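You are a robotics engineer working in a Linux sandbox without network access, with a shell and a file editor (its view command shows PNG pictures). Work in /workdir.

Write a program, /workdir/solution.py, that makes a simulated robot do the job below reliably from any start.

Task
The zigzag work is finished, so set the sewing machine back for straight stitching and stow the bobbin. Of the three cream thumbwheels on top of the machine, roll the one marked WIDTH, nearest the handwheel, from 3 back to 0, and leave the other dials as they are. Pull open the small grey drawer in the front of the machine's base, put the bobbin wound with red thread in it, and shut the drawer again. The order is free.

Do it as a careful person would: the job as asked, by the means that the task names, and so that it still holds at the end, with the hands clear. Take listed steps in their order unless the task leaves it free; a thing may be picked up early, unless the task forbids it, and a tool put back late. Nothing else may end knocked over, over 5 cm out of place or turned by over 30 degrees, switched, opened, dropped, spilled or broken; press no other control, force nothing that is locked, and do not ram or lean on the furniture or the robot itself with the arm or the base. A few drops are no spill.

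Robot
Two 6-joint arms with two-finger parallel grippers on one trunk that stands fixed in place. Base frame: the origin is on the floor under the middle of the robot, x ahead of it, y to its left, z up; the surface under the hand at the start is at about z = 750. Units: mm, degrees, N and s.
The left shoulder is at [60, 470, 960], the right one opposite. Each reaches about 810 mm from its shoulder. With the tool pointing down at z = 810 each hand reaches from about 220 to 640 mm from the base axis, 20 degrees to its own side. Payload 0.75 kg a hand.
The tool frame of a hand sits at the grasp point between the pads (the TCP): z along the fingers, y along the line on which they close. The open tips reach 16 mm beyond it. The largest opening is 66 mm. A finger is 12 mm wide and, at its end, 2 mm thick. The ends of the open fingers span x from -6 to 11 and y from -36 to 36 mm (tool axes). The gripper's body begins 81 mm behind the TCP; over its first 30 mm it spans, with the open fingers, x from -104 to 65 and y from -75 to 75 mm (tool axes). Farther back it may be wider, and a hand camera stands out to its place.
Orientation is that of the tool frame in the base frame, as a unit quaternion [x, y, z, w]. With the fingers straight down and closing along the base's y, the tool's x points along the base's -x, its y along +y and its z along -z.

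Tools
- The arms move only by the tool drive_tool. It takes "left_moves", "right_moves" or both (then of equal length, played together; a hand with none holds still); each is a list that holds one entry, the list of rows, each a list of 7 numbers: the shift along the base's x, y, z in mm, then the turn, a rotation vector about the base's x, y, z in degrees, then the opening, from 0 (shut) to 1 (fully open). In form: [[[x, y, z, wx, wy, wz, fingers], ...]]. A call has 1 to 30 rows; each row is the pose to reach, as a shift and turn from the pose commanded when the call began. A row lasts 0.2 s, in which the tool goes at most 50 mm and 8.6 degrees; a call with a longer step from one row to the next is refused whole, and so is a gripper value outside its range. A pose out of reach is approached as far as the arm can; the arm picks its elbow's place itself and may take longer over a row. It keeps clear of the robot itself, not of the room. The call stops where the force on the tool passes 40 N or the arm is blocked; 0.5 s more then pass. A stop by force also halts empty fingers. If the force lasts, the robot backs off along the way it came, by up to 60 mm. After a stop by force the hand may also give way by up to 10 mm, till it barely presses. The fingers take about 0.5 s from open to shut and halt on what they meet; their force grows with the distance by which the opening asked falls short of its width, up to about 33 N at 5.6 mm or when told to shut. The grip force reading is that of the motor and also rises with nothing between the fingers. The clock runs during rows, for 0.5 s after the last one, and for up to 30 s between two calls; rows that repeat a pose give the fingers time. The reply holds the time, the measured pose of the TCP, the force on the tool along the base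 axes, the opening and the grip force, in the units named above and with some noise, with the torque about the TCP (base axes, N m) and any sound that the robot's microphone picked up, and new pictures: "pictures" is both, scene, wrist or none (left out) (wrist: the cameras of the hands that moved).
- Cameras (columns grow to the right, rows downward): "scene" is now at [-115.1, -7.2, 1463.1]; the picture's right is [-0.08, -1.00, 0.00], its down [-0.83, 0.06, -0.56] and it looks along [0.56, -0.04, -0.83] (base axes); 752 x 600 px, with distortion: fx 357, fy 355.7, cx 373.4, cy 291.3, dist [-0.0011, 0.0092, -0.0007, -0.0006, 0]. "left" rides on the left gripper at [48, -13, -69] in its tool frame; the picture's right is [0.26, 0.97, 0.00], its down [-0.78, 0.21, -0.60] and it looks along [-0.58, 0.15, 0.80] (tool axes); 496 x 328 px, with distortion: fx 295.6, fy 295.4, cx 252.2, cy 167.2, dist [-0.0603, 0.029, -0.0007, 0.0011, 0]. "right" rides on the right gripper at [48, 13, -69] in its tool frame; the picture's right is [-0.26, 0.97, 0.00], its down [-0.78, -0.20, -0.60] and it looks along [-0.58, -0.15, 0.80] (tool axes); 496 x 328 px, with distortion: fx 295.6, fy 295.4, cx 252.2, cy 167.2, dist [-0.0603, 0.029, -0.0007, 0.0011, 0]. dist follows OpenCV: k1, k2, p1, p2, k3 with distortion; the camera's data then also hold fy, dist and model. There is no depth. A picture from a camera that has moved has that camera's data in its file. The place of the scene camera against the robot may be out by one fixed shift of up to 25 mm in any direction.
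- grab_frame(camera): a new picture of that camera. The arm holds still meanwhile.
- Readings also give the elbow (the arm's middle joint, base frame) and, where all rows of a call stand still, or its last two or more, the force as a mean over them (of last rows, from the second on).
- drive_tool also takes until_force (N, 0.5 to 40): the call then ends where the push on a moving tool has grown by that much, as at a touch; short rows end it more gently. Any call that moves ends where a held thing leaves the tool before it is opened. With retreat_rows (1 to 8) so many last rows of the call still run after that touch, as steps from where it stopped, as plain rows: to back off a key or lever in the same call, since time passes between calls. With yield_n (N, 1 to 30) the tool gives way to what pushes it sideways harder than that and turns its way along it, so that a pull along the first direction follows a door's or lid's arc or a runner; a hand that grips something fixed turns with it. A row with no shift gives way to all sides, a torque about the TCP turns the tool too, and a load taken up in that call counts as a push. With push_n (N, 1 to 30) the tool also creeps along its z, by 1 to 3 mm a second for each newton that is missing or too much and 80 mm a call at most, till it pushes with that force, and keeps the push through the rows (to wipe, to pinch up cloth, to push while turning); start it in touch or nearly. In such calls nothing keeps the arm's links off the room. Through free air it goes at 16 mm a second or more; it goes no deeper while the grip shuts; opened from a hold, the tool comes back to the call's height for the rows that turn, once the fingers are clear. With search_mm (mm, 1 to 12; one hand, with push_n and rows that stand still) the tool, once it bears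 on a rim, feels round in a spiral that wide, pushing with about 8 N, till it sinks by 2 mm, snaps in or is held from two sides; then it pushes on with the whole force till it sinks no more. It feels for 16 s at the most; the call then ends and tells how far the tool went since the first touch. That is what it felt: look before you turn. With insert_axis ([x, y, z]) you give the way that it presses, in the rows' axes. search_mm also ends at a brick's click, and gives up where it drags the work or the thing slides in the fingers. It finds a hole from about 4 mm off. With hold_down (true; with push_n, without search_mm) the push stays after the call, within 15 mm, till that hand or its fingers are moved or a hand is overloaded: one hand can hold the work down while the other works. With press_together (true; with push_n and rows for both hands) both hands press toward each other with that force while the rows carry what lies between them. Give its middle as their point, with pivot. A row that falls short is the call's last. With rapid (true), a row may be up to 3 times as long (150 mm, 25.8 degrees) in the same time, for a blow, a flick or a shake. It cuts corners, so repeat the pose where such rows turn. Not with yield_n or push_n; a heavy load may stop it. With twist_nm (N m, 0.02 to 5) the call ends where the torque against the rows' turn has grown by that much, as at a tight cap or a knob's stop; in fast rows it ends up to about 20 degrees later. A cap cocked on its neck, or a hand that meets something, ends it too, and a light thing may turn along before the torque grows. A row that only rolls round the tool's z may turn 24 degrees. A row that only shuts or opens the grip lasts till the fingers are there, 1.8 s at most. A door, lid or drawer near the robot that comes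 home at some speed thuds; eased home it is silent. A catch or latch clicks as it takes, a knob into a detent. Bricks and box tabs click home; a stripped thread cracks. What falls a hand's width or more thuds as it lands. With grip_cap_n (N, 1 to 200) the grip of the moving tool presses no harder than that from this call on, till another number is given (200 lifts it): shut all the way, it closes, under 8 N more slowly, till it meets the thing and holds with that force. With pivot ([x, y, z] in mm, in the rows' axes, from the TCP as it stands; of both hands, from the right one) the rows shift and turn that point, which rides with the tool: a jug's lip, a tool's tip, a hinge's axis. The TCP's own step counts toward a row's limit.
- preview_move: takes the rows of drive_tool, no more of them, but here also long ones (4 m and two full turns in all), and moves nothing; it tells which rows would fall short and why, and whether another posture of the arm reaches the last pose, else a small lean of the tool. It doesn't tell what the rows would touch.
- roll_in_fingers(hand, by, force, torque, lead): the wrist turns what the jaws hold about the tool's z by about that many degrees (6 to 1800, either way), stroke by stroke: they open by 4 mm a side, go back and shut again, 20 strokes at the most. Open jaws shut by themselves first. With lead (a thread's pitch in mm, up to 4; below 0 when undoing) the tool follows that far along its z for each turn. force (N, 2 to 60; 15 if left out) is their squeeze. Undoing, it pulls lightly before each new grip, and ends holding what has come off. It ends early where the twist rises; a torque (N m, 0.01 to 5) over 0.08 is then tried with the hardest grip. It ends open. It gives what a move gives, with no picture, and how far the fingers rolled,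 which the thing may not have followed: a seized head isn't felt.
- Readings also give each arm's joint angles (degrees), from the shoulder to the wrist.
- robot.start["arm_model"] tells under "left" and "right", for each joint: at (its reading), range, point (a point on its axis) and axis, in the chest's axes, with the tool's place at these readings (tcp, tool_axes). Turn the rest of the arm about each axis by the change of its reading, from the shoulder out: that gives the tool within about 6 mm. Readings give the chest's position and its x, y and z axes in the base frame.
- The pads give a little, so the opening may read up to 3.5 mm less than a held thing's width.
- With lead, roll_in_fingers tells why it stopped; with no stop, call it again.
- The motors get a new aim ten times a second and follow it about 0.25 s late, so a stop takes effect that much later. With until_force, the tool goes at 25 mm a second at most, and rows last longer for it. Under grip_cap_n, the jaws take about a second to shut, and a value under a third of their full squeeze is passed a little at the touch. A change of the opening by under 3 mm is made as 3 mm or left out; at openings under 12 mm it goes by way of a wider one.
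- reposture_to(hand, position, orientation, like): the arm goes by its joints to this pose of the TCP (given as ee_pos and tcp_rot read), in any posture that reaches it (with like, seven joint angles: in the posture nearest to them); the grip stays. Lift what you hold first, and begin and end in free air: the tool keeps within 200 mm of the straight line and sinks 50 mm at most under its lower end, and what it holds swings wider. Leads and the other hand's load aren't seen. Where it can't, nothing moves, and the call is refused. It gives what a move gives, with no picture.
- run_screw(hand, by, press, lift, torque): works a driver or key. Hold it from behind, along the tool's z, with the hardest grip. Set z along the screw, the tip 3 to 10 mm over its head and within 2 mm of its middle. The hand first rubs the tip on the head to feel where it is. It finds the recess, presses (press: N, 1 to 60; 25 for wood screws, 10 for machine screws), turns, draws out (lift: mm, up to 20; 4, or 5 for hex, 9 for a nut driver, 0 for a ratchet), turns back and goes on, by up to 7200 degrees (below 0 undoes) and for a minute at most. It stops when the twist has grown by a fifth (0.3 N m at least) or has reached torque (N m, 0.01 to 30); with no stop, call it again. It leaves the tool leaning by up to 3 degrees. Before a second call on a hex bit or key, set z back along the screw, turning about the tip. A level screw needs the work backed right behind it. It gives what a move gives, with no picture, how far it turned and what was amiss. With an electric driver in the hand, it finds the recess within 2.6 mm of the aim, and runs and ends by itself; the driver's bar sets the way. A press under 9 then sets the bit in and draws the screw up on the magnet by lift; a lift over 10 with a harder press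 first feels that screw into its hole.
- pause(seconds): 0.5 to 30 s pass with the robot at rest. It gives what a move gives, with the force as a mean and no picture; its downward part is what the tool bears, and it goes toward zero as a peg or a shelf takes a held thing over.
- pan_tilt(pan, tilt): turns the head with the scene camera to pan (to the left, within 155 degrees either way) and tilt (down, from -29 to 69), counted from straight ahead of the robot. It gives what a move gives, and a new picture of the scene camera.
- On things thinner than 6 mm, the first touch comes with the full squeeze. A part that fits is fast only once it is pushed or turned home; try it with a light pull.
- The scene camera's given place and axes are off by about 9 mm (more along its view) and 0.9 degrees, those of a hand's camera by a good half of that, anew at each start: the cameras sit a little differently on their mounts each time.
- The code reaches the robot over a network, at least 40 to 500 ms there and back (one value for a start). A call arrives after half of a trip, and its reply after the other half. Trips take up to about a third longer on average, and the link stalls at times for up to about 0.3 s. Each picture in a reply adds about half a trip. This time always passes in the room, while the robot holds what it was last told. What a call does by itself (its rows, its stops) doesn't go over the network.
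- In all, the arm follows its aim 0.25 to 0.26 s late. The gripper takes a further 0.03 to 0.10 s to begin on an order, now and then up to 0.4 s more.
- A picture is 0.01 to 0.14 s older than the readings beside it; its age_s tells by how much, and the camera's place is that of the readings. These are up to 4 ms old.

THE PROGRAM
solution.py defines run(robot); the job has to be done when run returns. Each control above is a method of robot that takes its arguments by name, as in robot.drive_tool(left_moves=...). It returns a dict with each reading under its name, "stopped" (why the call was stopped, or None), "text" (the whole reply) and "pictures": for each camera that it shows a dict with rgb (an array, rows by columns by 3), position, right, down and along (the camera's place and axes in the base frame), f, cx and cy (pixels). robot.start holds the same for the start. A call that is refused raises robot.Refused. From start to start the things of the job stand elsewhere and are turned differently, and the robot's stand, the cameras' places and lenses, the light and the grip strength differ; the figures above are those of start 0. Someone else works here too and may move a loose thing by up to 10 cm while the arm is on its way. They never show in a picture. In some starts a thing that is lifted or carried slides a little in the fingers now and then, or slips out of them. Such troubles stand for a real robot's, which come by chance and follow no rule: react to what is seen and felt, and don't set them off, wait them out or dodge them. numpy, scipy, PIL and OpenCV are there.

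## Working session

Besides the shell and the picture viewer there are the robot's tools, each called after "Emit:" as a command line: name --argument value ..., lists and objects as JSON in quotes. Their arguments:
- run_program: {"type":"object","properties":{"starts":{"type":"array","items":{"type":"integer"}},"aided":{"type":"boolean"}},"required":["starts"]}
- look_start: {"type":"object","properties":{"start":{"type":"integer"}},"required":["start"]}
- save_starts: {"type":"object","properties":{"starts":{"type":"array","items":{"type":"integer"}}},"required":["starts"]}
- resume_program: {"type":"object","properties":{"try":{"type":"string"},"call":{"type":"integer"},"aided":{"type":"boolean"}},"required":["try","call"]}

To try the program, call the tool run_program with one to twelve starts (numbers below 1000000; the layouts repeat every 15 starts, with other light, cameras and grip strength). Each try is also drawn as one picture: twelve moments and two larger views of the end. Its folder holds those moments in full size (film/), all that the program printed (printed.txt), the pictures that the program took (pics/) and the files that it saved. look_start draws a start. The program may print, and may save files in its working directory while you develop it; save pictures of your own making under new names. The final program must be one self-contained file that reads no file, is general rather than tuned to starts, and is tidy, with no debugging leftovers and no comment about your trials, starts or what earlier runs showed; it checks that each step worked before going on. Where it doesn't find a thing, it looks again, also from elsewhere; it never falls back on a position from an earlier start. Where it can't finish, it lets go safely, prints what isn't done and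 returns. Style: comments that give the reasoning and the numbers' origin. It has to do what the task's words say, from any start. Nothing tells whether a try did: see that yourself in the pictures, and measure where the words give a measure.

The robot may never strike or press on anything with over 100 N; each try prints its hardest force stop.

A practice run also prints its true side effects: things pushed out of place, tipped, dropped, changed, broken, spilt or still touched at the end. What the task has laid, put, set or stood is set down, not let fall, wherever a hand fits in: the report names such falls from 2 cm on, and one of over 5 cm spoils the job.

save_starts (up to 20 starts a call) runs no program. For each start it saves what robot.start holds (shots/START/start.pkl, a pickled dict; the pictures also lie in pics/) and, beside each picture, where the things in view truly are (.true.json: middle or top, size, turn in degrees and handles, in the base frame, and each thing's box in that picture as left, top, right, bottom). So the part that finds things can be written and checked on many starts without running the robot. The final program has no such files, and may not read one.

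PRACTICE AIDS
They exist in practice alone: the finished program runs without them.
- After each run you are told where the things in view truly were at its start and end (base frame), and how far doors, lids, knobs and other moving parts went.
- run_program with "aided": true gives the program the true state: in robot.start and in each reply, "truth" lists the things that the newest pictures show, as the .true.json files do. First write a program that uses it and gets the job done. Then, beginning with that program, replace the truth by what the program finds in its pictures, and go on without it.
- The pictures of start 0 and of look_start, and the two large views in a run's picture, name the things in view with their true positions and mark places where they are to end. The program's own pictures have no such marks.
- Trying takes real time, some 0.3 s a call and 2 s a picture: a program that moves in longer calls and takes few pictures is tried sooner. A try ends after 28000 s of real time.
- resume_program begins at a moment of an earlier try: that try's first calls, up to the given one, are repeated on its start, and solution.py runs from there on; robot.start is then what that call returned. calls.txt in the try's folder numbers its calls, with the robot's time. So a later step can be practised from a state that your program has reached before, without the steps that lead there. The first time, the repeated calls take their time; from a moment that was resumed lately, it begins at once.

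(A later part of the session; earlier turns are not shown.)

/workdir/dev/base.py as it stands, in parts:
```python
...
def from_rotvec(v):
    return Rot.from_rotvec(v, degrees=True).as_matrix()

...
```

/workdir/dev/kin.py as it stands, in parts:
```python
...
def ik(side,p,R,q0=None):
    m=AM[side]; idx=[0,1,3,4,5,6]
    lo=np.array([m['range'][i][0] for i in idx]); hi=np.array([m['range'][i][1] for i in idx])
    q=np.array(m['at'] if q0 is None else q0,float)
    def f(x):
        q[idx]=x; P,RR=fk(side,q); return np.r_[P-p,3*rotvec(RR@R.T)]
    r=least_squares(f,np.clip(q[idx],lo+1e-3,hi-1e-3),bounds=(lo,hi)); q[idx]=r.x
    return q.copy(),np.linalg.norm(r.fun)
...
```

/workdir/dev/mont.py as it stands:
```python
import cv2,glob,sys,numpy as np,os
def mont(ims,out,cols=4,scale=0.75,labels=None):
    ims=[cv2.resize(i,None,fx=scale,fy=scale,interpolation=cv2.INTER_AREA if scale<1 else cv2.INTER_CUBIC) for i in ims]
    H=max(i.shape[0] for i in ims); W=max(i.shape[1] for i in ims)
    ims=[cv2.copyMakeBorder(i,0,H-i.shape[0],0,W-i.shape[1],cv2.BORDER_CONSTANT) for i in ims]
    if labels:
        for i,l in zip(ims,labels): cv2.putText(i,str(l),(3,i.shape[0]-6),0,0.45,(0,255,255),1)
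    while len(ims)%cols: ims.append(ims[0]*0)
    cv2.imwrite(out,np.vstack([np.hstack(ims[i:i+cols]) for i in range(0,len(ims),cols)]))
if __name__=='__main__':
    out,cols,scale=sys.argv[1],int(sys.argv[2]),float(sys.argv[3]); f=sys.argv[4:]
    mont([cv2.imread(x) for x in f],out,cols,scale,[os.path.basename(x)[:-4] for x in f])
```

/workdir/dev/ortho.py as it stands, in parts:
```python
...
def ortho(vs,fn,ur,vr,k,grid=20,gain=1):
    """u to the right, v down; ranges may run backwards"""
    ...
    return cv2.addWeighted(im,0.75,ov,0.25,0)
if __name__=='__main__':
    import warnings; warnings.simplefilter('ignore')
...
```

Emit:
save_starts --starts '[35,36,37,38,39,40,41,42,43,44,45,46,47,48,49,50,51,52,53,54]'

```text
shots/35: start.pkl, pics/000_scene.true.json, pics/000_right.true.json, pics/000_left.true.json
shots/36: start.pkl, pics/000_scene.true.json, pics/000_right.true.json, pics/000_left.true.json
shots/37: start.pkl, pics/000_scene.true.json, pics/000_right.true.json, pics/000_left.true.json
shots/38: start.pkl, pics/000_scene.true.json, pics/000_right.true.json, pics/000_left.true.json
shots/39: start.pkl, pics/000_scene.true.json, pics/000_right.true.json, pics/000_left.true.json
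shots/40: start.pkl, pics/000_scene.true.json, pics/000_right.true.json, pics/000_left.true.json
shots/41: start.pkl, pics/000_scene.true.json, pics/000_right.true.json, pics/000_left.true.json
shots/42: start.pkl, pics/000_scene.true.json, pics/000_right.true.json, pics/000_left.true.json
shots/43: start.pkl, pics/000_scene.true.json, pics/000_right.true.json, pics/000_left.true.json
shots/44: start.pkl, pics/000_scene.true.json, pics/000_right.true.json, pics/000_left.true.json
shots/45: start.pkl, pics/000_scene.true.json, pics/000_right.true.json, pics/000_left.true.json
shots/46: start.pkl, pics/000_scene.true.json, pics/000_right.true.json, pics/000_left.true.json
shots/47: start.pkl, pics/000_scene.true.json, pics/000_right.true.json, pics/000_left.true.json
shots/48: start.pkl, pics/000_scene.true.json, pics/000_right.true.json, pics/000_left.true.json
shots/49: start.pkl, pics/000_scene.true.json, pics/000_right.true.json, pics/000_left.true.json
shots/50: start.pkl, pics/000_scene.true.json, pics/000_right.true.json, pics/000_left.true.json
shots/51: start.pkl, pics/000_scene.true.json, pics/000_right.true.json, pics/000_left.true.json
shots/52: start.pkl, pics/000_scene.true.json, pics/000_right.true.json, pics/000_left.true.json
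shots/53: start.pkl, pics/000_scene.true.json, pics/000_right.true.json, pics/000_left.true.json
shots/54: start.pkl, pics/000_scene.true.json, pics/000_right.true.json, pics/000_left.true.json
```

```bash
cd /workdir/dev && cat > o2.py <<'EOF'
from ortho import *
import warnings; warnings.simplefilter('ignore')
V,X,tr=pickle.load(open('sfm2.pkl','rb')); D={v['name']:v for v in V}
rows=[]
for n in ('002_3_right','003_11_right','003_13_right'):
    rows.append(np.hstack([ortho([D[n]],lambda u,w:(w,u,np.minimum(295.5,295.5+(w+35)*.4)),(-50,-140),(-15,-55),9,grid=5,gain=1.2),
      ortho([D[n]],lambda u,w:(-44.5,u,w),(-65,-120),(315,275),9,grid=5,gain=1.2)]))
cv2.imwrite('../v/a.png',np.vstack(rows))
EOF
python3 o2.py
```

```text
(no output)
```

View /workdir/v/a.png

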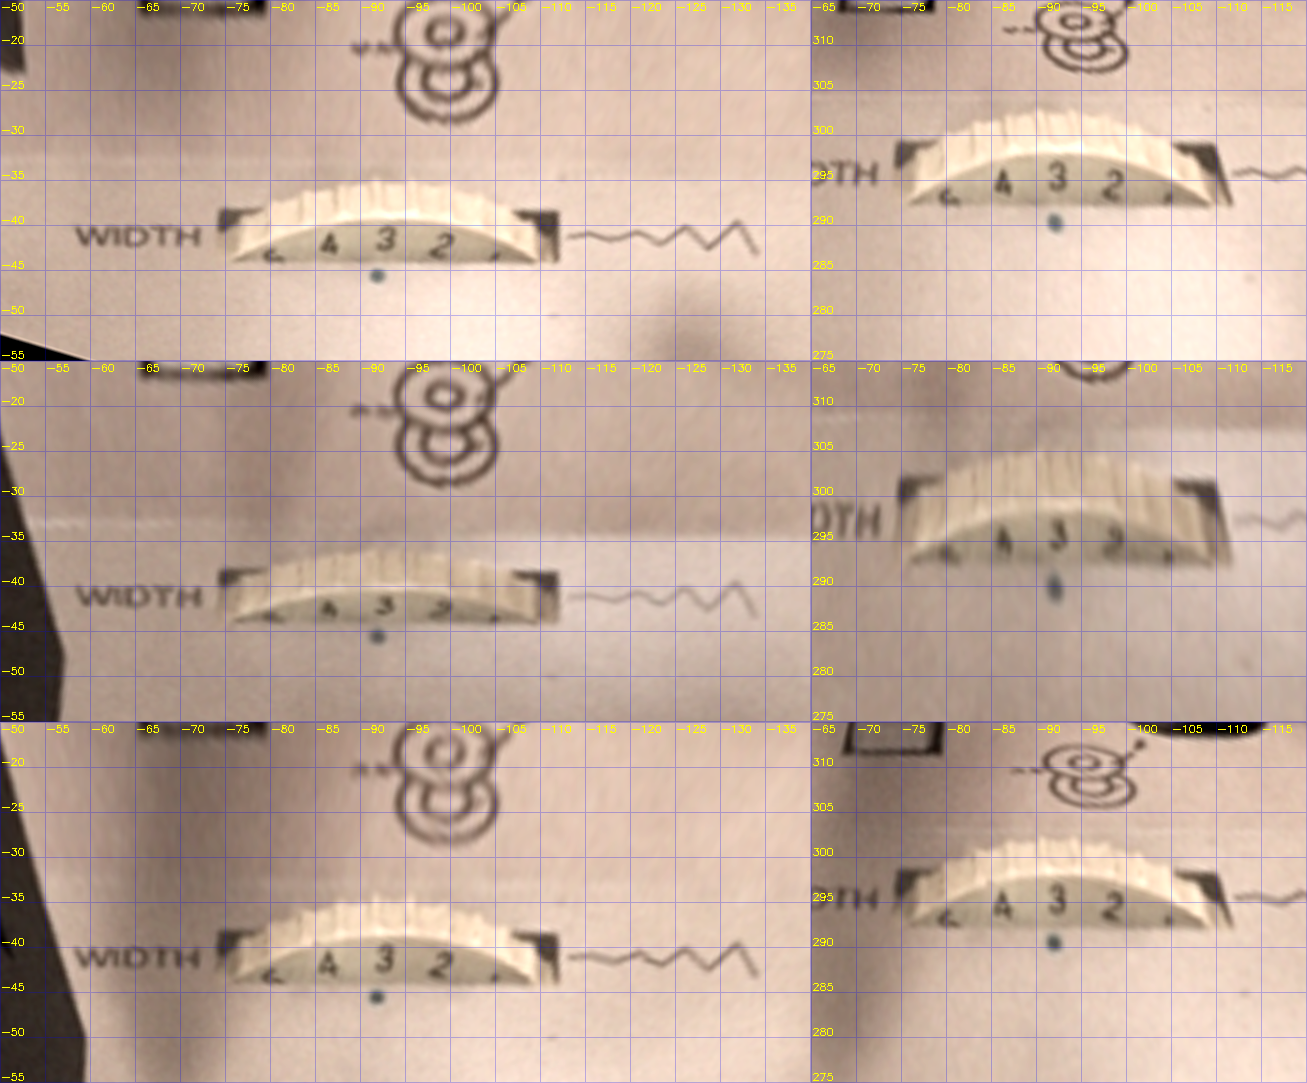

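```bash
cd /workdir/dev && cat > fr.py <<'EOF'
from kin import *
import sys
np.set_printoptions(precision=2,suppress=True,linewidth=200,floatmode='fixed',sign='+')
L=pickle.load(open(f'../runs/{sys.argv[1]}/log.pkl','rb')); side=sys.argv[2]
s=L[0][2]; cp=np.array(s[side+'_ee_pos']); cR=Rot.from_quat(s[side+'_tcp_rot']).as_matrix(); qp=np.array(s[side+'_joint angles']); idx=[0,1,3,4,5,6]
for n,kw,r in L[1:]:
    if side+'_moves' not in kw: continue
    row=kw[side+'_moves'][0][-1]; cp=cp+row[:3]; cR=from_rotvec(row[3:6])@cR
    q0=np.array(r[side+'_joint angles'])
    q,e=ik(side,np.array(r[side+'_ee_pos']),Rot.from_quat(r[side+'_tcp_rot']).as_matrix(),q0); qc,e=ik(side,cp,cR,q0)
    print(''.join('+' if d>0.3 else '-' if d<-0.3 else '0' for d in (q-qp)[idx]),(q-qc)[idx],np.abs(q-q0).max().round(2)); qp=q
EOF
python3 fr.py 003_start0 left
```

```text
+-++-- [-0.16 +0.51 -0.42 -0.00 +0.47 +0.43] 0.1
+-+--+ [+0.39 -0.31 -0.20 -0.21 +0.77 +0.58] 0.12
+++--+ [-0.04 -0.98 +0.06 +0.00 +0.47 +0.13] 0.09
++---+ [+0.22 -0.75 +0.93 -0.08 +0.70 +0.36] 0.21
++--++ [+0.56 -0.55 +1.20 -0.69 +0.17 +1.01] 0.07
++-+++ [+0.48 -0.31 +1.76 -0.81 -0.26 +1.12] 0.1
0+0--+ [+0.59 -0.15 +0.43 -0.36 +0.57 +0.73] 0.09
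++-++- [+0.22 -0.24 +1.89 -0.79 -0.51 +0.74] 0.13
--++-- [+0.61 +2.16 +0.03 -0.98 +0.48 +1.30] 0.15
+--++- [+0.46 +2.26 +0.89 -0.82 -0.01 +1.21] 0.04
--+++- [+0.62 +1.97 -0.53 -0.78 +0.20 +0.99] 0.1
-+-++- [+0.60 +0.35 +0.16 -0.85 +0.11 +0.22] 0.17
-+-++- [+0.58 -0.07 +0.92 -0.80 -0.31 +0.56] 0.18
+-++++ [+0.54 +1.77 -0.36 -1.01 +0.02 +0.50] 0.08
--++-- [+0.23 +1.13 -0.14 -0.04 +0.07 +0.39] 0.08
+-+--- [-0.50 +1.45 -0.75 +1.25 +1.29 -0.45] 0.08
++---+ [-0.27 -0.15 +0.52 +1.60 +0.45 -1.19] 0.1
-+---+ [+0.11 +0.06 -0.14 +1.87 +1.51 -1.63] 0.17
-+---+ [+0.02 +0.10 -0.15 +1.95 +1.32 -1.80] 0.06
+--++- [-0.21 +2.41 +0.22 +0.65 +0.27 -0.22] 0.07
```

```bash
cd /workdir/dev && cat > p1_vision.py <<'EOF'
import itertools
import math

import cv2
import numpy as np
from scipy.spatial.transform import Rotation

# ---------------------------------------------------------------- geometry


def vec(*numbers):
    return np.array(numbers, float)


def turn(rotation_vector):
    return Rotation.from_rotvec(rotation_vector, degrees=True).as_matrix()


def turn_vector(matrix):
    return Rotation.from_matrix(matrix).as_rotvec(degrees=True)


class Frame:
    """A rigid pose: the axes (columns of R) and the origin t of one frame in another."""

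    def __init__(self, R=np.eye(3), t=(0, 0, 0)):
        self.R, self.t = np.array(R, float), np.array(t, float)

    def __call__(self, points):
        return np.asarray(points, float) @ self.R.T + self.t

    def __matmul__(self, other):
        return Frame(self.R @ other.R, self(other.t))

    def inverse(self):
        return Frame(self.R.T, -self.t @ self.R)

    def moved(self, shift, rotation_vector=(0, 0, 0), pivot=(0, 0, 0)):
        """This frame turned about a pivot and shifted, all given in its own axes."""
        R = turn(rotation_vector)
        return self @ Frame(R, shift + (pivot - R @ pivot))


# ---------------------------------------------------------------- outlines in pictures
#
# A thing is described by an outline: short pieces of its edges, one a row, as
# [x, y, z, direction x, y, z, kind, radius].  The kind says what a piece looks like.
# For the two kinds of edge, the warmer or lighter side lies on the left of the piece as
# it runs in the picture.  A radius moves the piece to that side: the flank of a rod.

WARM, LIGHT, INK = range(3)  # colour edge, brightness edge, thin dark line
PROFILES = np.array([[-1, 0, 1], [-1, 0, 1], [0.5, -1, 0.5]])  # right of, on, left of it
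CONTRAST = vec(0.05, 0.20, 0.08)  # answers of that size are clear ones


def path(kind, points, step=2.0, radius=0.0):
    rows = []
    for a, b in zip(np.array(points, float), np.array(points[1:], float)):
        length = np.linalg.norm(b - a)
        count = max(1, round(length / step))
        rows += [[*(a + (b - a) * (k + 0.5) / count), *((b - a) / length), kind, radius]
                 for k in range(count)]
    return np.array(rows)


def arc(kind, centre, u, v, count, start=0, end=360):
    """Part of an ellipse, running from the half axis u toward the half axis v."""
    a = np.radians(start + (end - start) * (np.arange(count) + 0.5) / count)[:, None]
    along = np.cos(a) * v - np.sin(a) * u
    along *= np.sign(end - start) / np.linalg.norm(along, axis=1, keepdims=True)
    return np.c_[centre + np.cos(a) * u + np.sin(a) * v, along, np.full(count, kind), np.zeros(count)]


class Picture:
    """One picture with its lens.  Poses handed to it are those of a thing in the camera's frame."""

    def __init__(self, data):
        self.rgb = data["rgb"].astype(np.float32)
        self.focal = vec(data["f"], data.get("fy", data["f"]))
        self.centre = vec(data["cx"], data["cy"])
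        self.dist = np.array(data.get("dist", np.zeros(5)), float)
        axes = np.column_stack([data["right"], data["down"], data["along"]])
        self.camera = Frame(Rotation.from_matrix(axes).as_matrix(), data["position"])
        self.free = np.ones(self.rgb.shape[:2], np.uint8)  # 0 where the fingers hide the view
        # Ratios and logarithms hardly change with light and shadow; the constants keep the
        # grain of dark parts from counting.
        total = self.rgb.sum(axis=2)
        light = np.log(total + 45)
        self.planes = [(self.rgb[..., 0] - self.rgb[..., 2]) / (total + 45), light, light]

    def project(self, points):
        depth = np.maximum(points[..., 2], 1)
        x, y = np.clip(points[..., 0] / depth, -2, 2), np.clip(points[..., 1] / depth, -2, 2)
        k1, k2, p1, p2, k3 = self.dist
        r = x * x + y * y
        gain = 1 + r * (k1 + r * (k2 + r * k3))
        return self.centre + self.focal * np.stack([x * gain + 2 * p1 * x * y + p2 * (r + 2 * x * x),
                                                    y * gain + 2 * p2 * x * y + p1 * (r + 2 * y * y)], -1)

    def ray(self, pixel):
        """The direction of a pixel in the camera's frame, with a depth of 1."""
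        flat = ((np.asarray(pixel, float) - self.centre) / self.focal).reshape(1, 1, 2)
        return np.append(cv2.undistortPoints(flat, np.eye(3), self.dist).ravel(), 1)

    def shows(self, pixels):
        u, v = np.moveaxis(np.rint(pixels).astype(int), -1, 0)
        height, width = self.free.shape
        inside = (u > 2) & (u < width - 3) & (v > 2) & (v < height - 3)
        return inside & (self.free[v.clip(0, height - 1), u.clip(0, width - 1)] > 0)

    def trace(self, outline, pose):
        """Where the pieces fall in the picture, and the unit vectors to their left."""
        points = pose(outline[:, :3])
        along = outline[:, 3:6] @ pose.R.T
        side = np.cross(along, points)
        points = points + outline[:, 7:] * side / np.linalg.norm(side, axis=1, keepdims=True)
        pixels = self.project(points)
        du, dv = (self.project(points + 0.1 * along) - pixels).T
        return points, pixels, np.c_[dv, -du] / (np.hypot(du, dv)[:, None] + 1e-9)

    def answer(self, outline, pixels, normals, blur):
        """How much the picture looks like each piece at pixels[trial, piece]; 1 is clear."""
        kinds = outline[:, 6].astype(int)
        result = np.zeros(pixels.shape[:2], np.float32)
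        for kind in set(kinds):
            plane, these = cv2.GaussianBlur(self.planes[kind], (0, 0), blur), kinds == kind
            reach = 1.5 * blur + (1 if kind == INK else 0)
            for side, weight in zip((-1, 0, 1), PROFILES[kind] / CONTRAST[kind]):
                if weight:
                    at = (pixels[:, these] + side * reach * normals[these]).astype(np.float32)
                    result[:, these] += weight * cv2.remap(plane, at, None, cv2.INTER_LINEAR,
                                                           borderMode=cv2.BORDER_REPLICATE)
        return result * self.shows(pixels)

    def match(self, outline, pose, reach):
        """Look up to reach pixels to both sides of each piece for its edge."""
        points, pixels, normals = self.trace(outline, pose)
        steps = np.arange(-reach, reach + 0.1, 0.25)
        answers = self.answer(outline, pixels + steps[:, None, None] * normals, normals, 0.9)
        peaks = (answers[1:-1] >= answers[:-2]) & (answers[1:-1] > answers[2:]) & (answers[1:-1] > 0.35)
        merit = peaks * np.sqrt(answers[1:-1].clip(0)) * np.exp(-(steps[1:-1, None] / reach) ** 2)
        return points, pixels, normals, steps[1:-1][merit.argmax(axis=0)], merit.max(axis=0) > 0

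    def refine(self, outline, pose, sure_mm, sure_deg, reaches=(8, 5, 3, 2.5, 2.5)):
        """Pull a pose onto the edges by robust least squares; the given one counts as sure to
        sure_mm and sure_deg.  Returns the pose and which pieces are in view and which agree."""
        pivot = outline[:, :3].mean(axis=0)
        prior = np.diag(np.r_[np.ones(3) / sure_mm, np.ones(3) / sure_deg] ** 2)
        total = np.zeros(6)
        for reach in reaches:
            now = pose.moved(total[:3], total[3:], pivot)
            points, pixels, normals, misses, found = self.match(outline, now, reach)
            by_shift = np.stack([((self.project(points + 0.01 * axis) - pixels) * normals).sum(1) / 0.01
                                 for axis in pose.R.T], axis=1)
            by_turn = np.radians(np.cross((points - now(pivot)) @ pose.R, by_shift))
            slopes, step = np.c_[by_shift, by_turn], np.zeros(6)
            for _ in range(5):  # neighbouring pieces err alike, so each counts as sure to 1.5 px only
                weights = found / (1 + ((misses - slopes @ step) / (0.3 * reach)) ** 2) / 1.5 ** 2
                step = np.linalg.solve(slopes.T * weights @ slopes + prior,
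                                       slopes.T * weights @ misses - prior @ total)
            total += step
        pose = pose.moved(total[:3], total[3:], pivot)
        _, pixels, _, misses, found = self.match(outline, pose, 2.5)
        return pose, self.shows(pixels), found & (np.abs(misses) < 1.3)

    def find(self, outline, pose, span_mm, span_deg=0, axis=None, sure_deg=3.0, blur=2.5):
        """Search for a thing within span_mm (one number, or one for each of its axes) and span_deg
        about axis (the line of sight if None).  Returns its pose, the share of the pieces in view
        that agree with the picture, and the share that is in view."""
        pivot = outline[:, :3].mean(axis=0)
        sight = pose(pivot)
        if axis is None:
            axis = pose.R.T @ sight / np.linalg.norm(sight)
        # Trials lie so close that one of them is within the blur of the truth.
        pitch = 2 * blur * max(sight[2], 50) / self.focal[0]
        pitch_deg = math.degrees(pitch / np.linalg.norm(outline[:, :3] - pivot, axis=1).mean())
        span = np.broadcast_to(span_mm, 3)
        shifts = np.array(list(itertools.product(*(spread(s, pitch) for s in span))))
        few = outline[::1 + len(outline) // 120]
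        trials = []
        for angle in spread(span_deg, pitch_deg):
            turned = pose.moved(np.zeros(3), angle * axis, pivot)
            points, _, normals = self.trace(few, turned)
            scores = np.concatenate([
                np.tanh(self.answer(few, self.project(points + (part @ pose.R.T)[:, None]), normals, blur)).sum(1)
                for part in np.array_split(shifts, 1 + len(shifts) // 4000)])
            for _ in range(4):
                k = scores.argmax()
                trials.append((scores[k], Frame(turned.R, turned.t + pose.R @ shifts[k])))
                scores[np.abs(shifts - shifts[k]).max(axis=1) < 2.5 * pitch] = -np.inf
        trials.sort(key=lambda trial: -trial[0])
        fits = [self.refine(outline, start, np.maximum(span, 10), sure_deg) for _, start in trials[:6]]
        pose, seen, agree = max(fits, key=lambda fit: fit[2].sum() - 0.3 * fit[1].sum())
        return pose, agree.sum() / max(1, seen.sum()), seen.mean()


def spread(span, pitch):
    """Even steps from -span to span, no wider than pitch, with 0 among them."""
    return np.linspace(-span, span, 2 * math.ceil(span / pitch) + 1)
EOF
cat > dv.py <<'EOF'
import pickle, time, glob, json, sys
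from p1_vision import *
from mont import mont
from scipy.optimize import least_squares
np.set_printoptions(precision=1,suppress=True,linewidth=200)
def draw(pic,outline,pose,k=2,gamma=0.7,im=None):
    if im is None:
        im=(255*(pic.rgb[...,::-1]/255)**gamma).astype(np.uint8); im[pic.free==0]//=2; im=cv2.resize(im,None,fx=k,fy=k,interpolation=cv2.INTER_CUBIC)
    _,px,n,m,f=pic.match(outline,pose,2.5)
    for p,nn,mm,ff in zip(px,n,m,f):
        if np.abs(p).max()<2000:
            q=((p+.5)*k-.5); c=(0,255,0) if ff and abs(mm)<1.3 else (0,0,255)
            cv2.line(im,tuple(np.rint(q*16).astype(int)),tuple(np.rint((q+nn*2.5)*16).astype(int)),c,1,cv2.LINE_AA,4)
    return im
def calibrate(build,params,views,sig,reaches=(4,3,2.5,2.5),psig=2.0,fixed=()):
    """views: list of [pic,pose,(pose prior)] ; build(params)->outline of constant length"""
    keys=[k for k in params if k not in fixed]; x0=np.array([params[k] for k in keys],float); x=x0.copy()
    B=lambda x: build({**params,**dict(zip(keys,x))})
    d=np.zeros((len(views),6)); pr=np.diag(np.r_[np.ones(3)/sig[0],np.ones(3)/sig[1]]**2)
    for reach in reaches:
        o=B(x); os_=[B(x+1e-3*e) for e in np.eye(len(x))]; piv=o[:,:3].mean(0)
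        S=np.diag(np.ones(len(x))/psig**2); b=-S@(x-x0); keep=[]; res=[]
        for v,dd in zip(views,d):
            pic,p0=v[:2]; P=p0.moved(dd[:3],dd[3:],piv)
            _,px,n,m,f=pic.match(o,P,reach)
            Jp=np.stack([((pic.trace(o,p0.moved((dd+1e-3*e)[:3],(dd+1e-3*e)[3:],piv))[1]-px)*n).sum(1)/1e-3 for e in np.eye(6)],1)
            Jx=np.stack([((pic.trace(oo,P)[1]-px)*n).sum(1)/1e-3 if len(oo)==len(o) else 0*m for oo in os_],1)
            w=f/(1+(m/(0.3*reach))**2)
            A=Jp.T*w@Jp+pr; C=Jp.T*w@Jx; g=Jp.T*w@m-pr@dd; Ai=np.linalg.inv(A)
            S=S+Jx.T*w@Jx-C.T@Ai@C; b=b+Jx.T*w@m-C.T@Ai@g; keep.append((Ai,C,g)); res+=list(m[f])
        dx=np.linalg.solve(S,b); x=x+dx
        for dd,(Ai,C,g) in zip(d,keep): dd+=Ai@(g-C@dx)
        print('reach',reach,'n',len(res),'mad',np.median(np.abs(res)).round(2),'rms',np.std(res).round(2))
    sd=np.sqrt(np.diag(np.linalg.inv(S)))
    print(', '.join(f'{k}={v:.2f}({s:.2f})' for k,v,s in zip(keys,x,sd)))
    return {**params,**dict(zip(keys,x))},[v[1].moved(dd[:3],dd[3:],piv) for v,dd in zip(views,d)]
def tool(r,side): return Frame(Rotation.from_quat(r[side+'_tcp_rot']).as_matrix(),r[side+'_ee_pos'])
def log(run): return pickle.load(open(glob.glob(f'/workdir/runs/{run}_*/log.pkl')[0],'rb'))
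EOF
cat > cf.py <<'EOF'
from dv import *
s=pickle.load(open('../shots/0/start.pkl','rb'))
for side,pts in (('left',[(161,89),(158,118),(96,248),(362,137),(349,160),(369,248),(0,109),(495,211)]),):
    pic=Picture(s['pictures'][side]); M=tool(s,side).inverse()@pic.camera; print(M.t,M.R.T.round(3).tolist())
    for p in pts:
        d=M.R@pic.ray(p); y=-33 if p[0]<250 else 33; print(p,M.t+d*(y-M.t[1])/d[1], M.t+d*(16-M.t[2])/d[2])
EOF
python3 cf.py
```

```text
[ 46.9 -11.9 -68.2] [[0.257, 0.966, 0.0], [-0.775, 0.207, -0.598], [-0.577, 0.154, 0.802]]
(161, 89) [ -0.  -33.   31.8] [  7.4 -29.7  16. ]
(158, 118) [-11.5 -33.   31.1] [ -2.6 -29.8  16. ]
(96, 248) [-16.6 -33.  -25. ] [-76.9 -53.   16. ]
(362, 137) [10.4 33.  10.3] [ 7.7 36.3 16. ]
(349, 160) [ 1.3 33.  10.3] [-2.  36.2 16. ]
(369, 248) [ -5.   33.  -20.4] [-44.4  67.1  16. ]
(0, 109) [ 28.4 -33.  -41.9] [-12.2 -79.5  16. ]
(495, 211) [ 25.4  33.  -36.3] [ -9.9 106.6  16. ]
```

```bash
cd /workdir/dev && cat > cf.py <<'EOF'
from dv import *
for r in [x[2] for x in log('003')[1:40:6]]+[pickle.load(open(f'../shots/{i}/start.pkl','rb')) for i in range(6)]:
    for side in('left','right'):
        if side in r['pictures']:
            M=tool(r,side).inverse()@Picture(r['pictures'][side]).camera; print(side,M.t,turn_vector(M.R),r['pictures'][side]['f'],end=' | ')
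    print()
def fingers(p,gap=66):
    out=[]
    for s in(-1,1):
        h=gap/2
        A=vec(p['xa'],s*h,p['za']);B=vec(p['xb'],s*h,p['zb']);C=vec(p['xc'],s*h,-14)
        A2=vec(p['xa2'],s*(h+p['t']),p['za']);F=vec(p['xf'],s*(h+p['yf']),-14)
        def seg(a,b,n):
            if s>0:a,b=b,a
            return np.array([[*(a+(b-a)*(k+.5)/n),*((b-a)/np.linalg.norm(b-a)),LIGHT,0] for k in range(n)])
        out+=[seg(F,A2,14),seg(A,B,8),seg(B,C,14)]
    return np.vstack(out)
P=dict(xa=7,za=16,xb=-3,zb=16,xc=-7,xa2=7,t=1,xf=19,yf=4)
views=[];M0=[]
for i in range(55):
    s=pickle.load(open(f'../shots/{i}/start.pkl','rb'))
    for side in('left','right'):
        pic=Picture(s['pictures'][side]); M=(tool(s,side).inverse()@pic.camera).inverse()
        views.append([pic,M,i,side])
ims=[]
t=time.time()
for v in views[:6]:
    pose,q,sv=v[0].find(fingers(P),v[1],14,sure_deg=1); print(v[2:],q,sv,v[1].inverse()(pose.t),time.time()-t); ims.append(draw(v[0],fingers(P),pose,k=1))
mont(ims,'../v/a.png',3,1)
EOF
python3 cf.py
```

```text
right [ 48.7  12.9 -69.9] [-25.6 -33.3 100.7] 295.6 | 
right [ 48.8  12.3 -70.1] [-25.6 -33.3 100.8] 295.6 | 
right [ 48.8  12.2 -70.1] [-25.7 -33.4 100.7] 295.6 | 

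left [ 47.4 -11.8 -67.9] [-31.2 -24.   72.4] 295.6 | 
left [ 47.  -11.7 -68.3] [-31.  -24.   72.3] 295.6 | 
left [ 48.2 -13.7 -67.9] [-31.2 -23.9  72.4] 295.6 | 
left [ 46.9 -11.9 -68.2] [-31.2 -24.   72.3] 295.6 | right [ 48.9  12.  -69.5] [-25.6 -33.4 100.7] 295.6 | 
left [ 47.4 -11.3 -68.6] [-31.1 -24.   72.5] 295.6 | right [ 48.6  11.6 -69.6] [-25.7 -33.4 100.7] 295.6 | 
left [ 48.3 -11.  -68.6] [-31.2 -23.9  72.4] 295.6 | right [ 47.9  11.2 -69.5] [-25.8 -33.3 100.8] 295.6 | 
left [ 47.4 -11.  -68.2] [-31.3 -23.9  72.4] 295.6 | right [ 48.4  11.1 -69.7] [-25.8 -33.3 100.8] 295.6 | 
left [ 46.5 -12.4 -68.6] [-31.3 -24.   72.5] 295.6 | right [ 49.2  12.7 -69.3] [-25.8 -33.4 101. ] 295.6 | 
left [ 46.2 -12.4 -68.1] [-31.1 -24.1  72.4] 295.6 | right [ 49.3  12.5 -69.5] [-25.7 -33.3 100.8] 295.6 | 
[0, 'left'] 0.8194444444444444 1.0 [-0.3  2.8  0.4] 0.09959554672241211
[0, 'right'] 0.625 1.0 [ 8.2 -5.   1.7] 0.18258953094482422
[1, 'left'] 0.7638888888888888 1.0 [-1.2  0.8  6.7] 0.26315855979919434
[1, 'right'] 0.7083333333333334 1.0 [ 6.3 -0.4 -3.5] 0.34224557876586914
[2, 'left'] 0.8055555555555556 1.0 [-1.7  4.2  9. ] 0.4211583137512207
[2, 'right'] 0.9166666666666666 1.0 [-6.2 -2.2  0.1] 0.4975137710571289
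```

View /workdir/v/a.png

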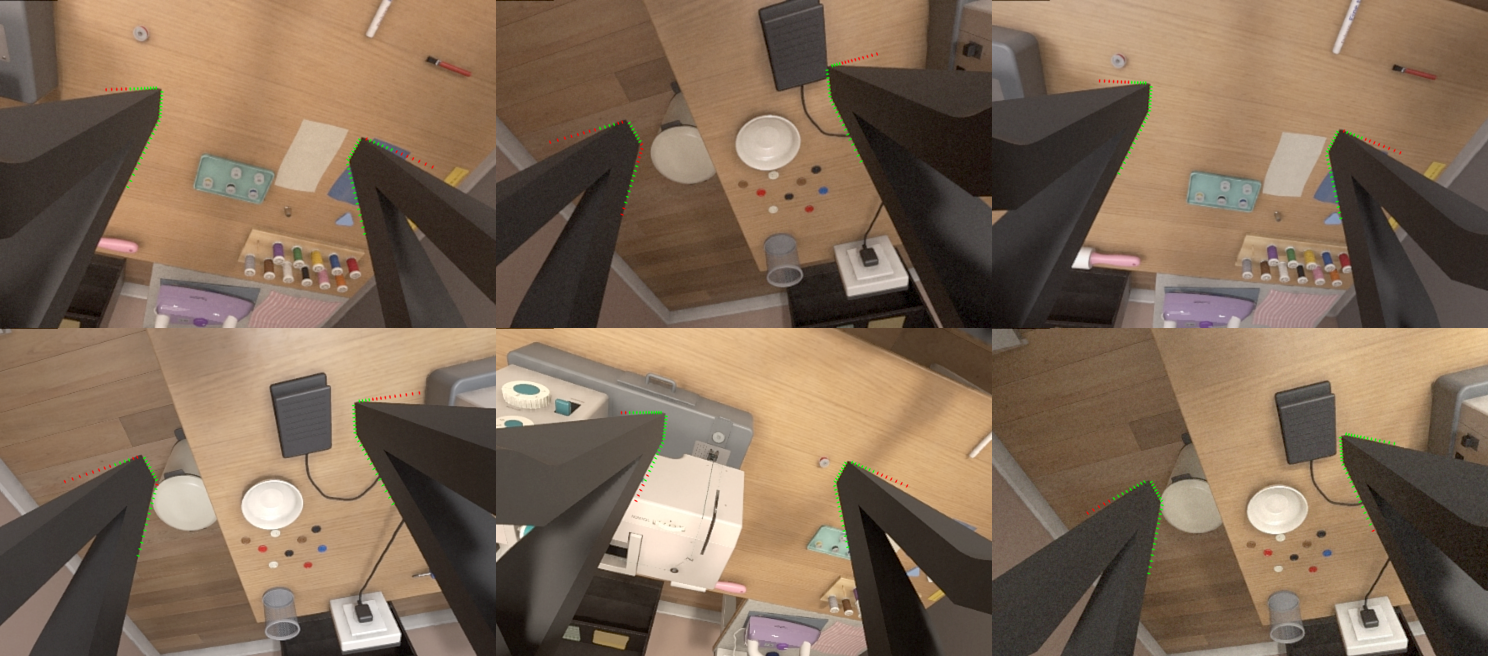

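```bash
cd /workdir/dev && python3 - <<'EOF'
import re
s=open('cf.py').read()
s=s[:s.index('for r in [x[2]')]+s[s.index('def fingers'):s.index('ims=[]')]
s=s.replace('xf=19,yf=4','xf=14.5,yf=6')
s+='''
for rnd in range(3):
    good=[]
    for v in views:
        pose,q,sv=v[0].find(fingers(P),v[1],14,sure_deg=0.7)
        if q>0.6: good.append([v[0],pose,v[1],q,v[2:]])
    E=np.array([np.r_[g[2].inverse()(g[1].t),turn_vector(g[2].R.T@g[1].R)] for g in good]); print(len(good),np.median([g[3] for g in good]),E.mean(0),E.std(0),np.abs(E).max(0))
    m=E.mean(0)
    for k in('xa','xb','xc','xa2','xf'):P[k]+=m[0]
    for k in('za','zb'):P[k]+=m[2]
    P,poses=calibrate(fingers,P,[[g[0],Frame(g[2].R,g[2](E[i,:3]-m[:3]*[1,0,1]))] for i,g in enumerate(good)],(3,0.4),reaches=(8,5,3,2.5,2.5))
for sd in('left','right'):
    E=np.array([np.r_[g[2].inverse()(p.t),turn_vector(g[2].R.T@p.R)] for g,p in zip(good,poses) if g[4][1]==sd]); print(sd,E.mean(0),E.std(0))
mont([draw(g[0],fingers(P),p,k=1) for g,p in list(zip(good,poses))[10:16]],'../v/a.png',3,1)
'''
open('cf.py','w').write(s)
EOF
python3 cf.py
```

```text
110 0.7986111111111112 [ 2.5  0.   0.4  0.  -0.7 -0. ] [4.4 3.4 5.7 0.4 0.2 0.4] [13.3 12.2 16.4  1.   1.   0.9]
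reach 8 n 7865 mad 0.75 rms 1.98
reach 5 n 7790 mad 0.25 rms 0.65
reach 3 n 7568 mad 0.25 rms 0.47
reach 2.5 n 7541 mad 0.25 rms 0.47
reach 2.5 n 7538 mad 0.25 rms 0.48
xa=9.53(2.00), za=16.14(0.28), xb=-0.72(0.28), zb=16.17(0.28), xc=-6.18(0.28), xa2=10.30(0.29), t=-2.76(0.25), xf=17.39(0.29), yf=7.42(0.25)
110 0.9444444444444444 [-0.  0.  0.  0.  0. -0.] [4.2 3.4 5.6 0.8 0.3 0.3] [10.6 12.2 16.4  1.3  0.7  1. ]
reach 8 n 7610 mad 1.0 rms 1.28
reach 5 n 7563 mad 0.25 rms 0.53
reach 3 n 7549 mad 0.25 rms 0.46
reach 2.5 n 7528 mad 0.25 rms 0.46
reach 2.5 n 7534 mad 0.25 rms 0.48
xa=9.50(2.00), za=16.15(0.28), xb=-0.73(0.28), zb=16.18(0.28), xc=-6.22(0.28), xa2=10.34(0.29), t=-2.95(0.26), xf=17.36(0.29), yf=7.48(0.25)
110 0.9444444444444444 [-0.  0.  0.  0.  0. -0.] [4.2 3.4 5.6 0.8 0.3 0.3] [10.6 12.2 16.4  1.2  0.6  0.9]
reach 8 n 7567 mad 1.0 rms 1.29
reach 5 n 7535 mad 0.25 rms 0.54
reach 3 n 7531 mad 0.25 rms 0.45
reach 2.5 n 7528 mad 0.25 rms 0.46
reach 2.5 n 7525 mad 0.25 rms 0.48
xa=9.49(2.00), za=16.15(0.28), xb=-0.73(0.28), zb=16.18(0.28), xc=-6.22(0.28), xa2=10.34(0.29), t=-2.94(0.26), xf=17.36(0.29), yf=7.47(0.25)
left [-0.4  0.1  0.8 -0.6 -0.1  0.2] [4.4 3.4 6.4 0.2 0.2 0.3]
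right [ 0.4 -0.1 -0.9  0.7  0.1 -0.2] [4.  3.4 4.5 0.2 0.2 0.3]
```

```bash
cd /workdir/dev && python3 - <<'EOF'
s=open('cf.py').read()
s=s.replace("P=dict(xa=7,za=16,xb=-3,zb=16,xc=-7,xa2=7,t=1,xf=14.5,yf=6)","P=dict(xa=9.5,za=16.1,xb=-0.7,zb=16.1,xc=-6.2,xa2=10,t=1.5,xf=17.3,yf=10,sk=0,sl=0)")
s=s.replace("B=vec(p['xb'],s*h,p['zb']);C=vec(p['xc'],s*h,-14)","B=vec(p['xb'],s*(h+p['sk']),p['zb']);C=vec(p['xc'],s*(h+p['sl']),-14)")
s=s.replace("range(3):\n    good","range(2):\n    good").replace("reaches=(8,5,3,2.5,2.5))","reaches=(8,5,3,2.5,2.5),fixed=('t',))")
s+='''
for sd in ('left','right'):
    R=[]
    for g,p in zip(good,poses):
        if g[4][1]==sd:
            _,px,n,m,f=g[0].match(fingers(P),p,2.5); R.append(np.where(f,m,np.nan))
    print(sd,np.nanmean(R,0))
'''
open('cf2.py','w').write(s)
EOF
python3 cf2.py | grep -v ^reach
```

```text
110 0.8888888888888888 [-0.6  0.  -0.5  0.  -0.1 -0. ] [4.4 3.5 5.6 0.4 0.3 0.3] [10.3 12.2 16.7  1.   0.7  0.8]
xa=9.43(1.96), za=15.94(0.28), xb=-0.54(0.28), zb=15.61(0.31), xc=-11.05(0.32), xa2=9.19(0.28), xf=15.41(0.29), yf=13.97(0.32), sk=-0.16(0.06), sl=2.69(0.08)
110 0.9861111111111112 [-0.1  0.   0.1  0.  -0.  -0. ] [4.4 3.5 5.6 0.2 0.2 0.3] [11.  12.1 16.3  0.6  0.6  0.7]
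xa=9.66(1.97), za=15.97(0.28), xb=-0.64(0.28), zb=15.72(0.31), xc=-11.22(0.32), xa2=9.11(0.27), xf=15.30(0.29), yf=14.11(0.32), sk=-0.15(0.05), sl=2.72(0.08)
left [-0.4  0.5  0.9  0.  -0.1  0. ] [4.6 3.4 6.4 0.2 0.2 0.3]
right [ 0.5 -0.4 -0.9  0.   0.1 -0.1] [4.2 3.4 4.5 0.2 0.2 0.3]
left [-0.1 -0.  -0.   0.  -0.   0.  -0.   0.1  0.1  0.1  0.   0.1  0.1 -0.  -0.  -0.1 -0.   0.   0.   0.  -0.   0.  -0.   0.   0.   0.   0.   0.   0.   0.   0.   0.   0.   0.   0.   0.  -0.4 -0.2 -0.1
 -0.1  0.  -0.  -0.   0.   0.   0.   0.1  0.1  0.   0.1 -0.   0.   0.   0.   0.1  0.1  0.1 -0.1 -0.1  0.  -0.  -0.1 -0.  -0.  -0.   0.   0.  -0.   0.  -0.  -0.  -0. ]
right [-0.1 -0.  -0.   0.   0.   0.   0.   0.   0.1  0.   0.   0.1 -0.1 -0.1 -0.2  0.1  0.1  0.1  0.1  0.   0.  -0.  -0.1  0.   0.   0.1  0.   0.   0.   0.   0.   0.   0.1  0.   0.   0.   0.   0.1  0.
  0.1  0.1  0.   0.   0.  -0.   0.1 -0.  -0.1  0.  -0.1 -0.   0.   0.   0.   0.   0.  -0.   0.1  0.  -0.   0.   0.1  0.   0.  -0.   0.1  0.  -0.  -0.  -0.   0.   0. ]
```

```bash
cd /workdir/dev && cat > cm.py <<'EOF'
from dv import *
X_,Y_,Z_=np.eye(3)
def finger_corners(gap,s):
    h=gap/2
    return np.array([[15.3,h+14.1,-14],[9.1,h+1.5,16],[9.3,h,16],[-0.6,h,15.8],[-11.2,h+2.7,-14]])*[1,s,1]
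def finger_outline(gap):
    return np.vstack([path(LIGHT,finger_corners(gap,-1)),path(LIGHT,finger_corners(gap,1)[::-1])])
def mask(pic,toolpose,gap):
    for s in(-1,1):
        px=pic.project(toolpose(finger_corners(gap,s)))
        px[0]+=20*(px[0]-px[1]); px[-1]+=20*(px[-1]-px[-2])
        cv2.fillPoly(pic.free,[np.rint(px).astype(np.int32)],0)
    pic.free=cv2.erode(pic.free,np.ones((7,7)))
def seg(kind,a,b,n,r=0):
    a,b=vec(*a),vec(*b); return np.array([[*(a+(b-a)*(k+.5)/n),*((b-a)/np.linalg.norm(b-a)),kind,r] for k in range(n)])
def poly(kind,pts,ns,r=0): return np.vstack([seg(kind,a,b,n,r) for a,b,n in zip(pts,pts[1:],ns)])
P=dict(dx=-75.4,r1=8,r2=13,fx=-62,tz=196,py=-45,pz=71,hz=177,bx=-82,bz=7.5,ly=185,ry=-191.5,ez=285.5,top=296.3,back=63,by=197,bzt=68,sx=-35,
 sly=152,lx=-16.5,ly1=-65,ly2=-80,dotx=-45.5,doty=-92.8,s0=-38.2,s1=-74.9,s2=-111.4,wx=-18.3,wy=-98.6,w2x=-23.7,wr=5.2,zx=-41,zy=-113,
 hx=-102,hz_=39,hw=22.5,hr=3,hy=25,hc=5,px=-85,d1y=-90,d1z=234,d2y=-121,d2z=154,ldz=261)
def machine(p):
    g=type('G',(),p); f=g.fx
    return np.vstack([arc(WARM,vec(g.dx,g.d1y,g.d1z),g.r1*Z_,-g.r1*Y_,16),arc(WARM,vec(g.dx,g.d2y,g.d2z),g.r2*Z_,-g.r2*Y_,20),
      seg(LIGHT,(f,180,g.hz),(f,100,g.hz),10),seg(LIGHT,(f,85,g.tz),(f,-25,g.tz),14),seg(LIGHT,(f,g.py,175),(f,g.py,80),12),seg(LIGHT,(f,-52,g.pz),(f,-185,g.pz),16),
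      seg(WARM,(g.bx,-180,g.bz),(g.bx,-45,g.bz),14),seg(WARM,(g.bx,95,g.bz),(g.bx,180,g.bz),9),
      poly(WARM,[(f,g.ly,180),(f,g.ly,g.ez),(g.sx,g.ly,g.top),(g.back,g.ly,g.top)],[12,3,10]),
      seg(WARM,(f,g.ry,g.ez),(f,g.ry,80),22),seg(WARM,(g.back,g.ry,g.top),(g.sx,g.ry,g.top),10),seg(LIGHT,(g.back,-185,g.top),(g.back,-85,g.top),12),
      seg(WARM,(-70,g.by,g.bzt),(0,g.by,g.bzt),7),seg(INK,(f,g.sly,238),(f,g.sly,283),6)])
def wheel(p):
    g=type('G',(),p); S=lambda x,y:(x,y,min(g.top,g.top+0.4*(x-g.sx)))
    zig=[(0,0),(.2,-2.7),(-.5,-5),(.6,-7.8),(-.9,-10.3),(1.1,-13),(-1.5,-15.8),(1.6,-18.6),(-1.9,-21.2)]
    d=vec(*S(g.dotx,g.doty))
    return np.vstack([seg(INK,d-.3*X_,d+.3*X_,4),seg(INK,d-.3*Y_,d+.3*Y_,4),
      poly(LIGHT,[S(g.s0-2.5,g.s1),S(g.s0,g.s1),S(g.s0,g.s1-4)],[3,4]),poly(LIGHT,[S(g.s0,g.s2+4),S(g.s0,g.s2),S(g.s0-2.5,g.s2)],[4,3]),
      poly(INK,[S(g.zx+a,g.zy+b) for a,b in zig],[2]*8),
      arc(INK,vec(g.wx,g.wy,g.top),g.wr*X_,-g.wr*Y_,14),arc(INK,vec(g.w2x,g.wy,g.top),g.wr*X_,-g.wr*Y_,8,90,270),
      poly(INK,[S(2,g.ly1),S(g.lx,g.ly1),S(g.lx,g.ly2),S(30,g.ly2)],[6,6,14])])
def handle(p):
    g=type('G',(),p); c=g.hc; z=g.hz_
    def u(r):
        pts=[(g.px-2,g.hy-g.hw,z),(g.hx+c,g.hy-g.hw,z),(g.hx+.293*c,g.hy-g.hw+.293*c,z),(g.hx,g.hy-g.hw+c,z),(g.hx,g.hy+g.hw-c,z),(g.hx+.293*c,g.hy+g.hw-.293*c,z),(g.hx+c,g.hy+g.hw,z),(g.px-2,g.hy+g.hw,z)]
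        return pts
    return np.vstack([poly(WARM,u(0),[7,3,3,18,3,3,7],g.hr),poly(WARM,u(0)[::-1],[7,3,3,18,3,3,7],g.hr)])
if __name__=='__main__':
    V,_,_=pickle.load(open('sfm2.pkl','rb')); views=[]; MT={}
    for side in('left','right'):
        v=[v for v in V if v['name'] in('003_38_left','003_13_right') and v['cam']==side][0]; pic=Picture(v['pic'])
        MT[side],q,_=pic.find(finger_outline(66),(tool(v['r'],side).inverse()@pic.camera).inverse(),18,sure_deg=.6); print(side,q,MT[side].inverse().t)
    for v in V:
        if v['cnt']<14: continue
        pic=Picture(v['pic']); mask(pic,MT[v['cam']],66); c=vec(-62,0,194)
        pose=Frame(v['Rt'],c+1.008*(v['tt']-c)).inverse()
        views.append([pic,pose,v['name'],v])
    B=lambda p:np.vstack([machine(p),wheel(p)])
    P,poses=calibrate(B,P,views,(1.5,0.4),reaches=(6,4,3,2.5,2.5,2.5),fixed=('fx','d1y','d1z','d2y','d2z','hx','hz_','hw','hr','hy','hc','px','ldz'))
    pickle.dump((P,[(v[2],p.R,p.t) for v,p in zip(views,poses)]),open('cm.pkl','wb'))
    sel=['003_9_right','003_11_right','003_13_right','003_33_left','003_17_right','003_29_left']
    mont([draw(v[0],np.vstack([B(P),handle(P)]),p,k=1.5) for v,p in zip(views,poses) if v[2] in sel],'../v/a.png',2,1)
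EOF
python3 cm.py
```

```text
left 1.0 [ 48.2 -15.6 -68.6]
right 1.0 [ 42.5  17.9 -70.5]
reach 6 n 3879 mad 1.0 rms 1.8
reach 4 n 3826 mad 0.25 rms 0.89
reach 3 n 3761 mad 0.25 rms 0.66
reach 2.5 n 3704 mad 0.25 rms 0.56
reach 2.5 n 3698 mad 0.25 rms 0.56
reach 2.5 n 3690 mad 0.25 rms 0.54
dx=-76.49(0.14), r1=7.91(0.07), r2=13.73(0.07), tz=193.68(0.30), py=-45.89(0.18), pz=71.75(0.27), hz=173.25(0.34), bx=-79.77(0.35), bz=4.62(0.71), ly=185.53(0.42), ry=-191.21(0.16), ez=286.42(0.80), top=296.26(0.19), back=63.57(0.35), by=196.63(0.41), bzt=68.84(0.64), sx=-34.15(0.38), sly=151.33(0.45), lx=-17.59(0.24), ly1=-65.66(0.15), ly2=-78.97(0.14), dotx=-46.36(0.20), doty=-91.67(0.14), s0=-38.79(0.20), s1=-73.73(0.15), s2=-111.82(0.14), wx=-20.10(0.23), wy=-98.89(0.13), w2x=-25.00(0.25), wr=4.88(0.06), zx=-41.77(0.20), zy=-113.01(0.14)
```

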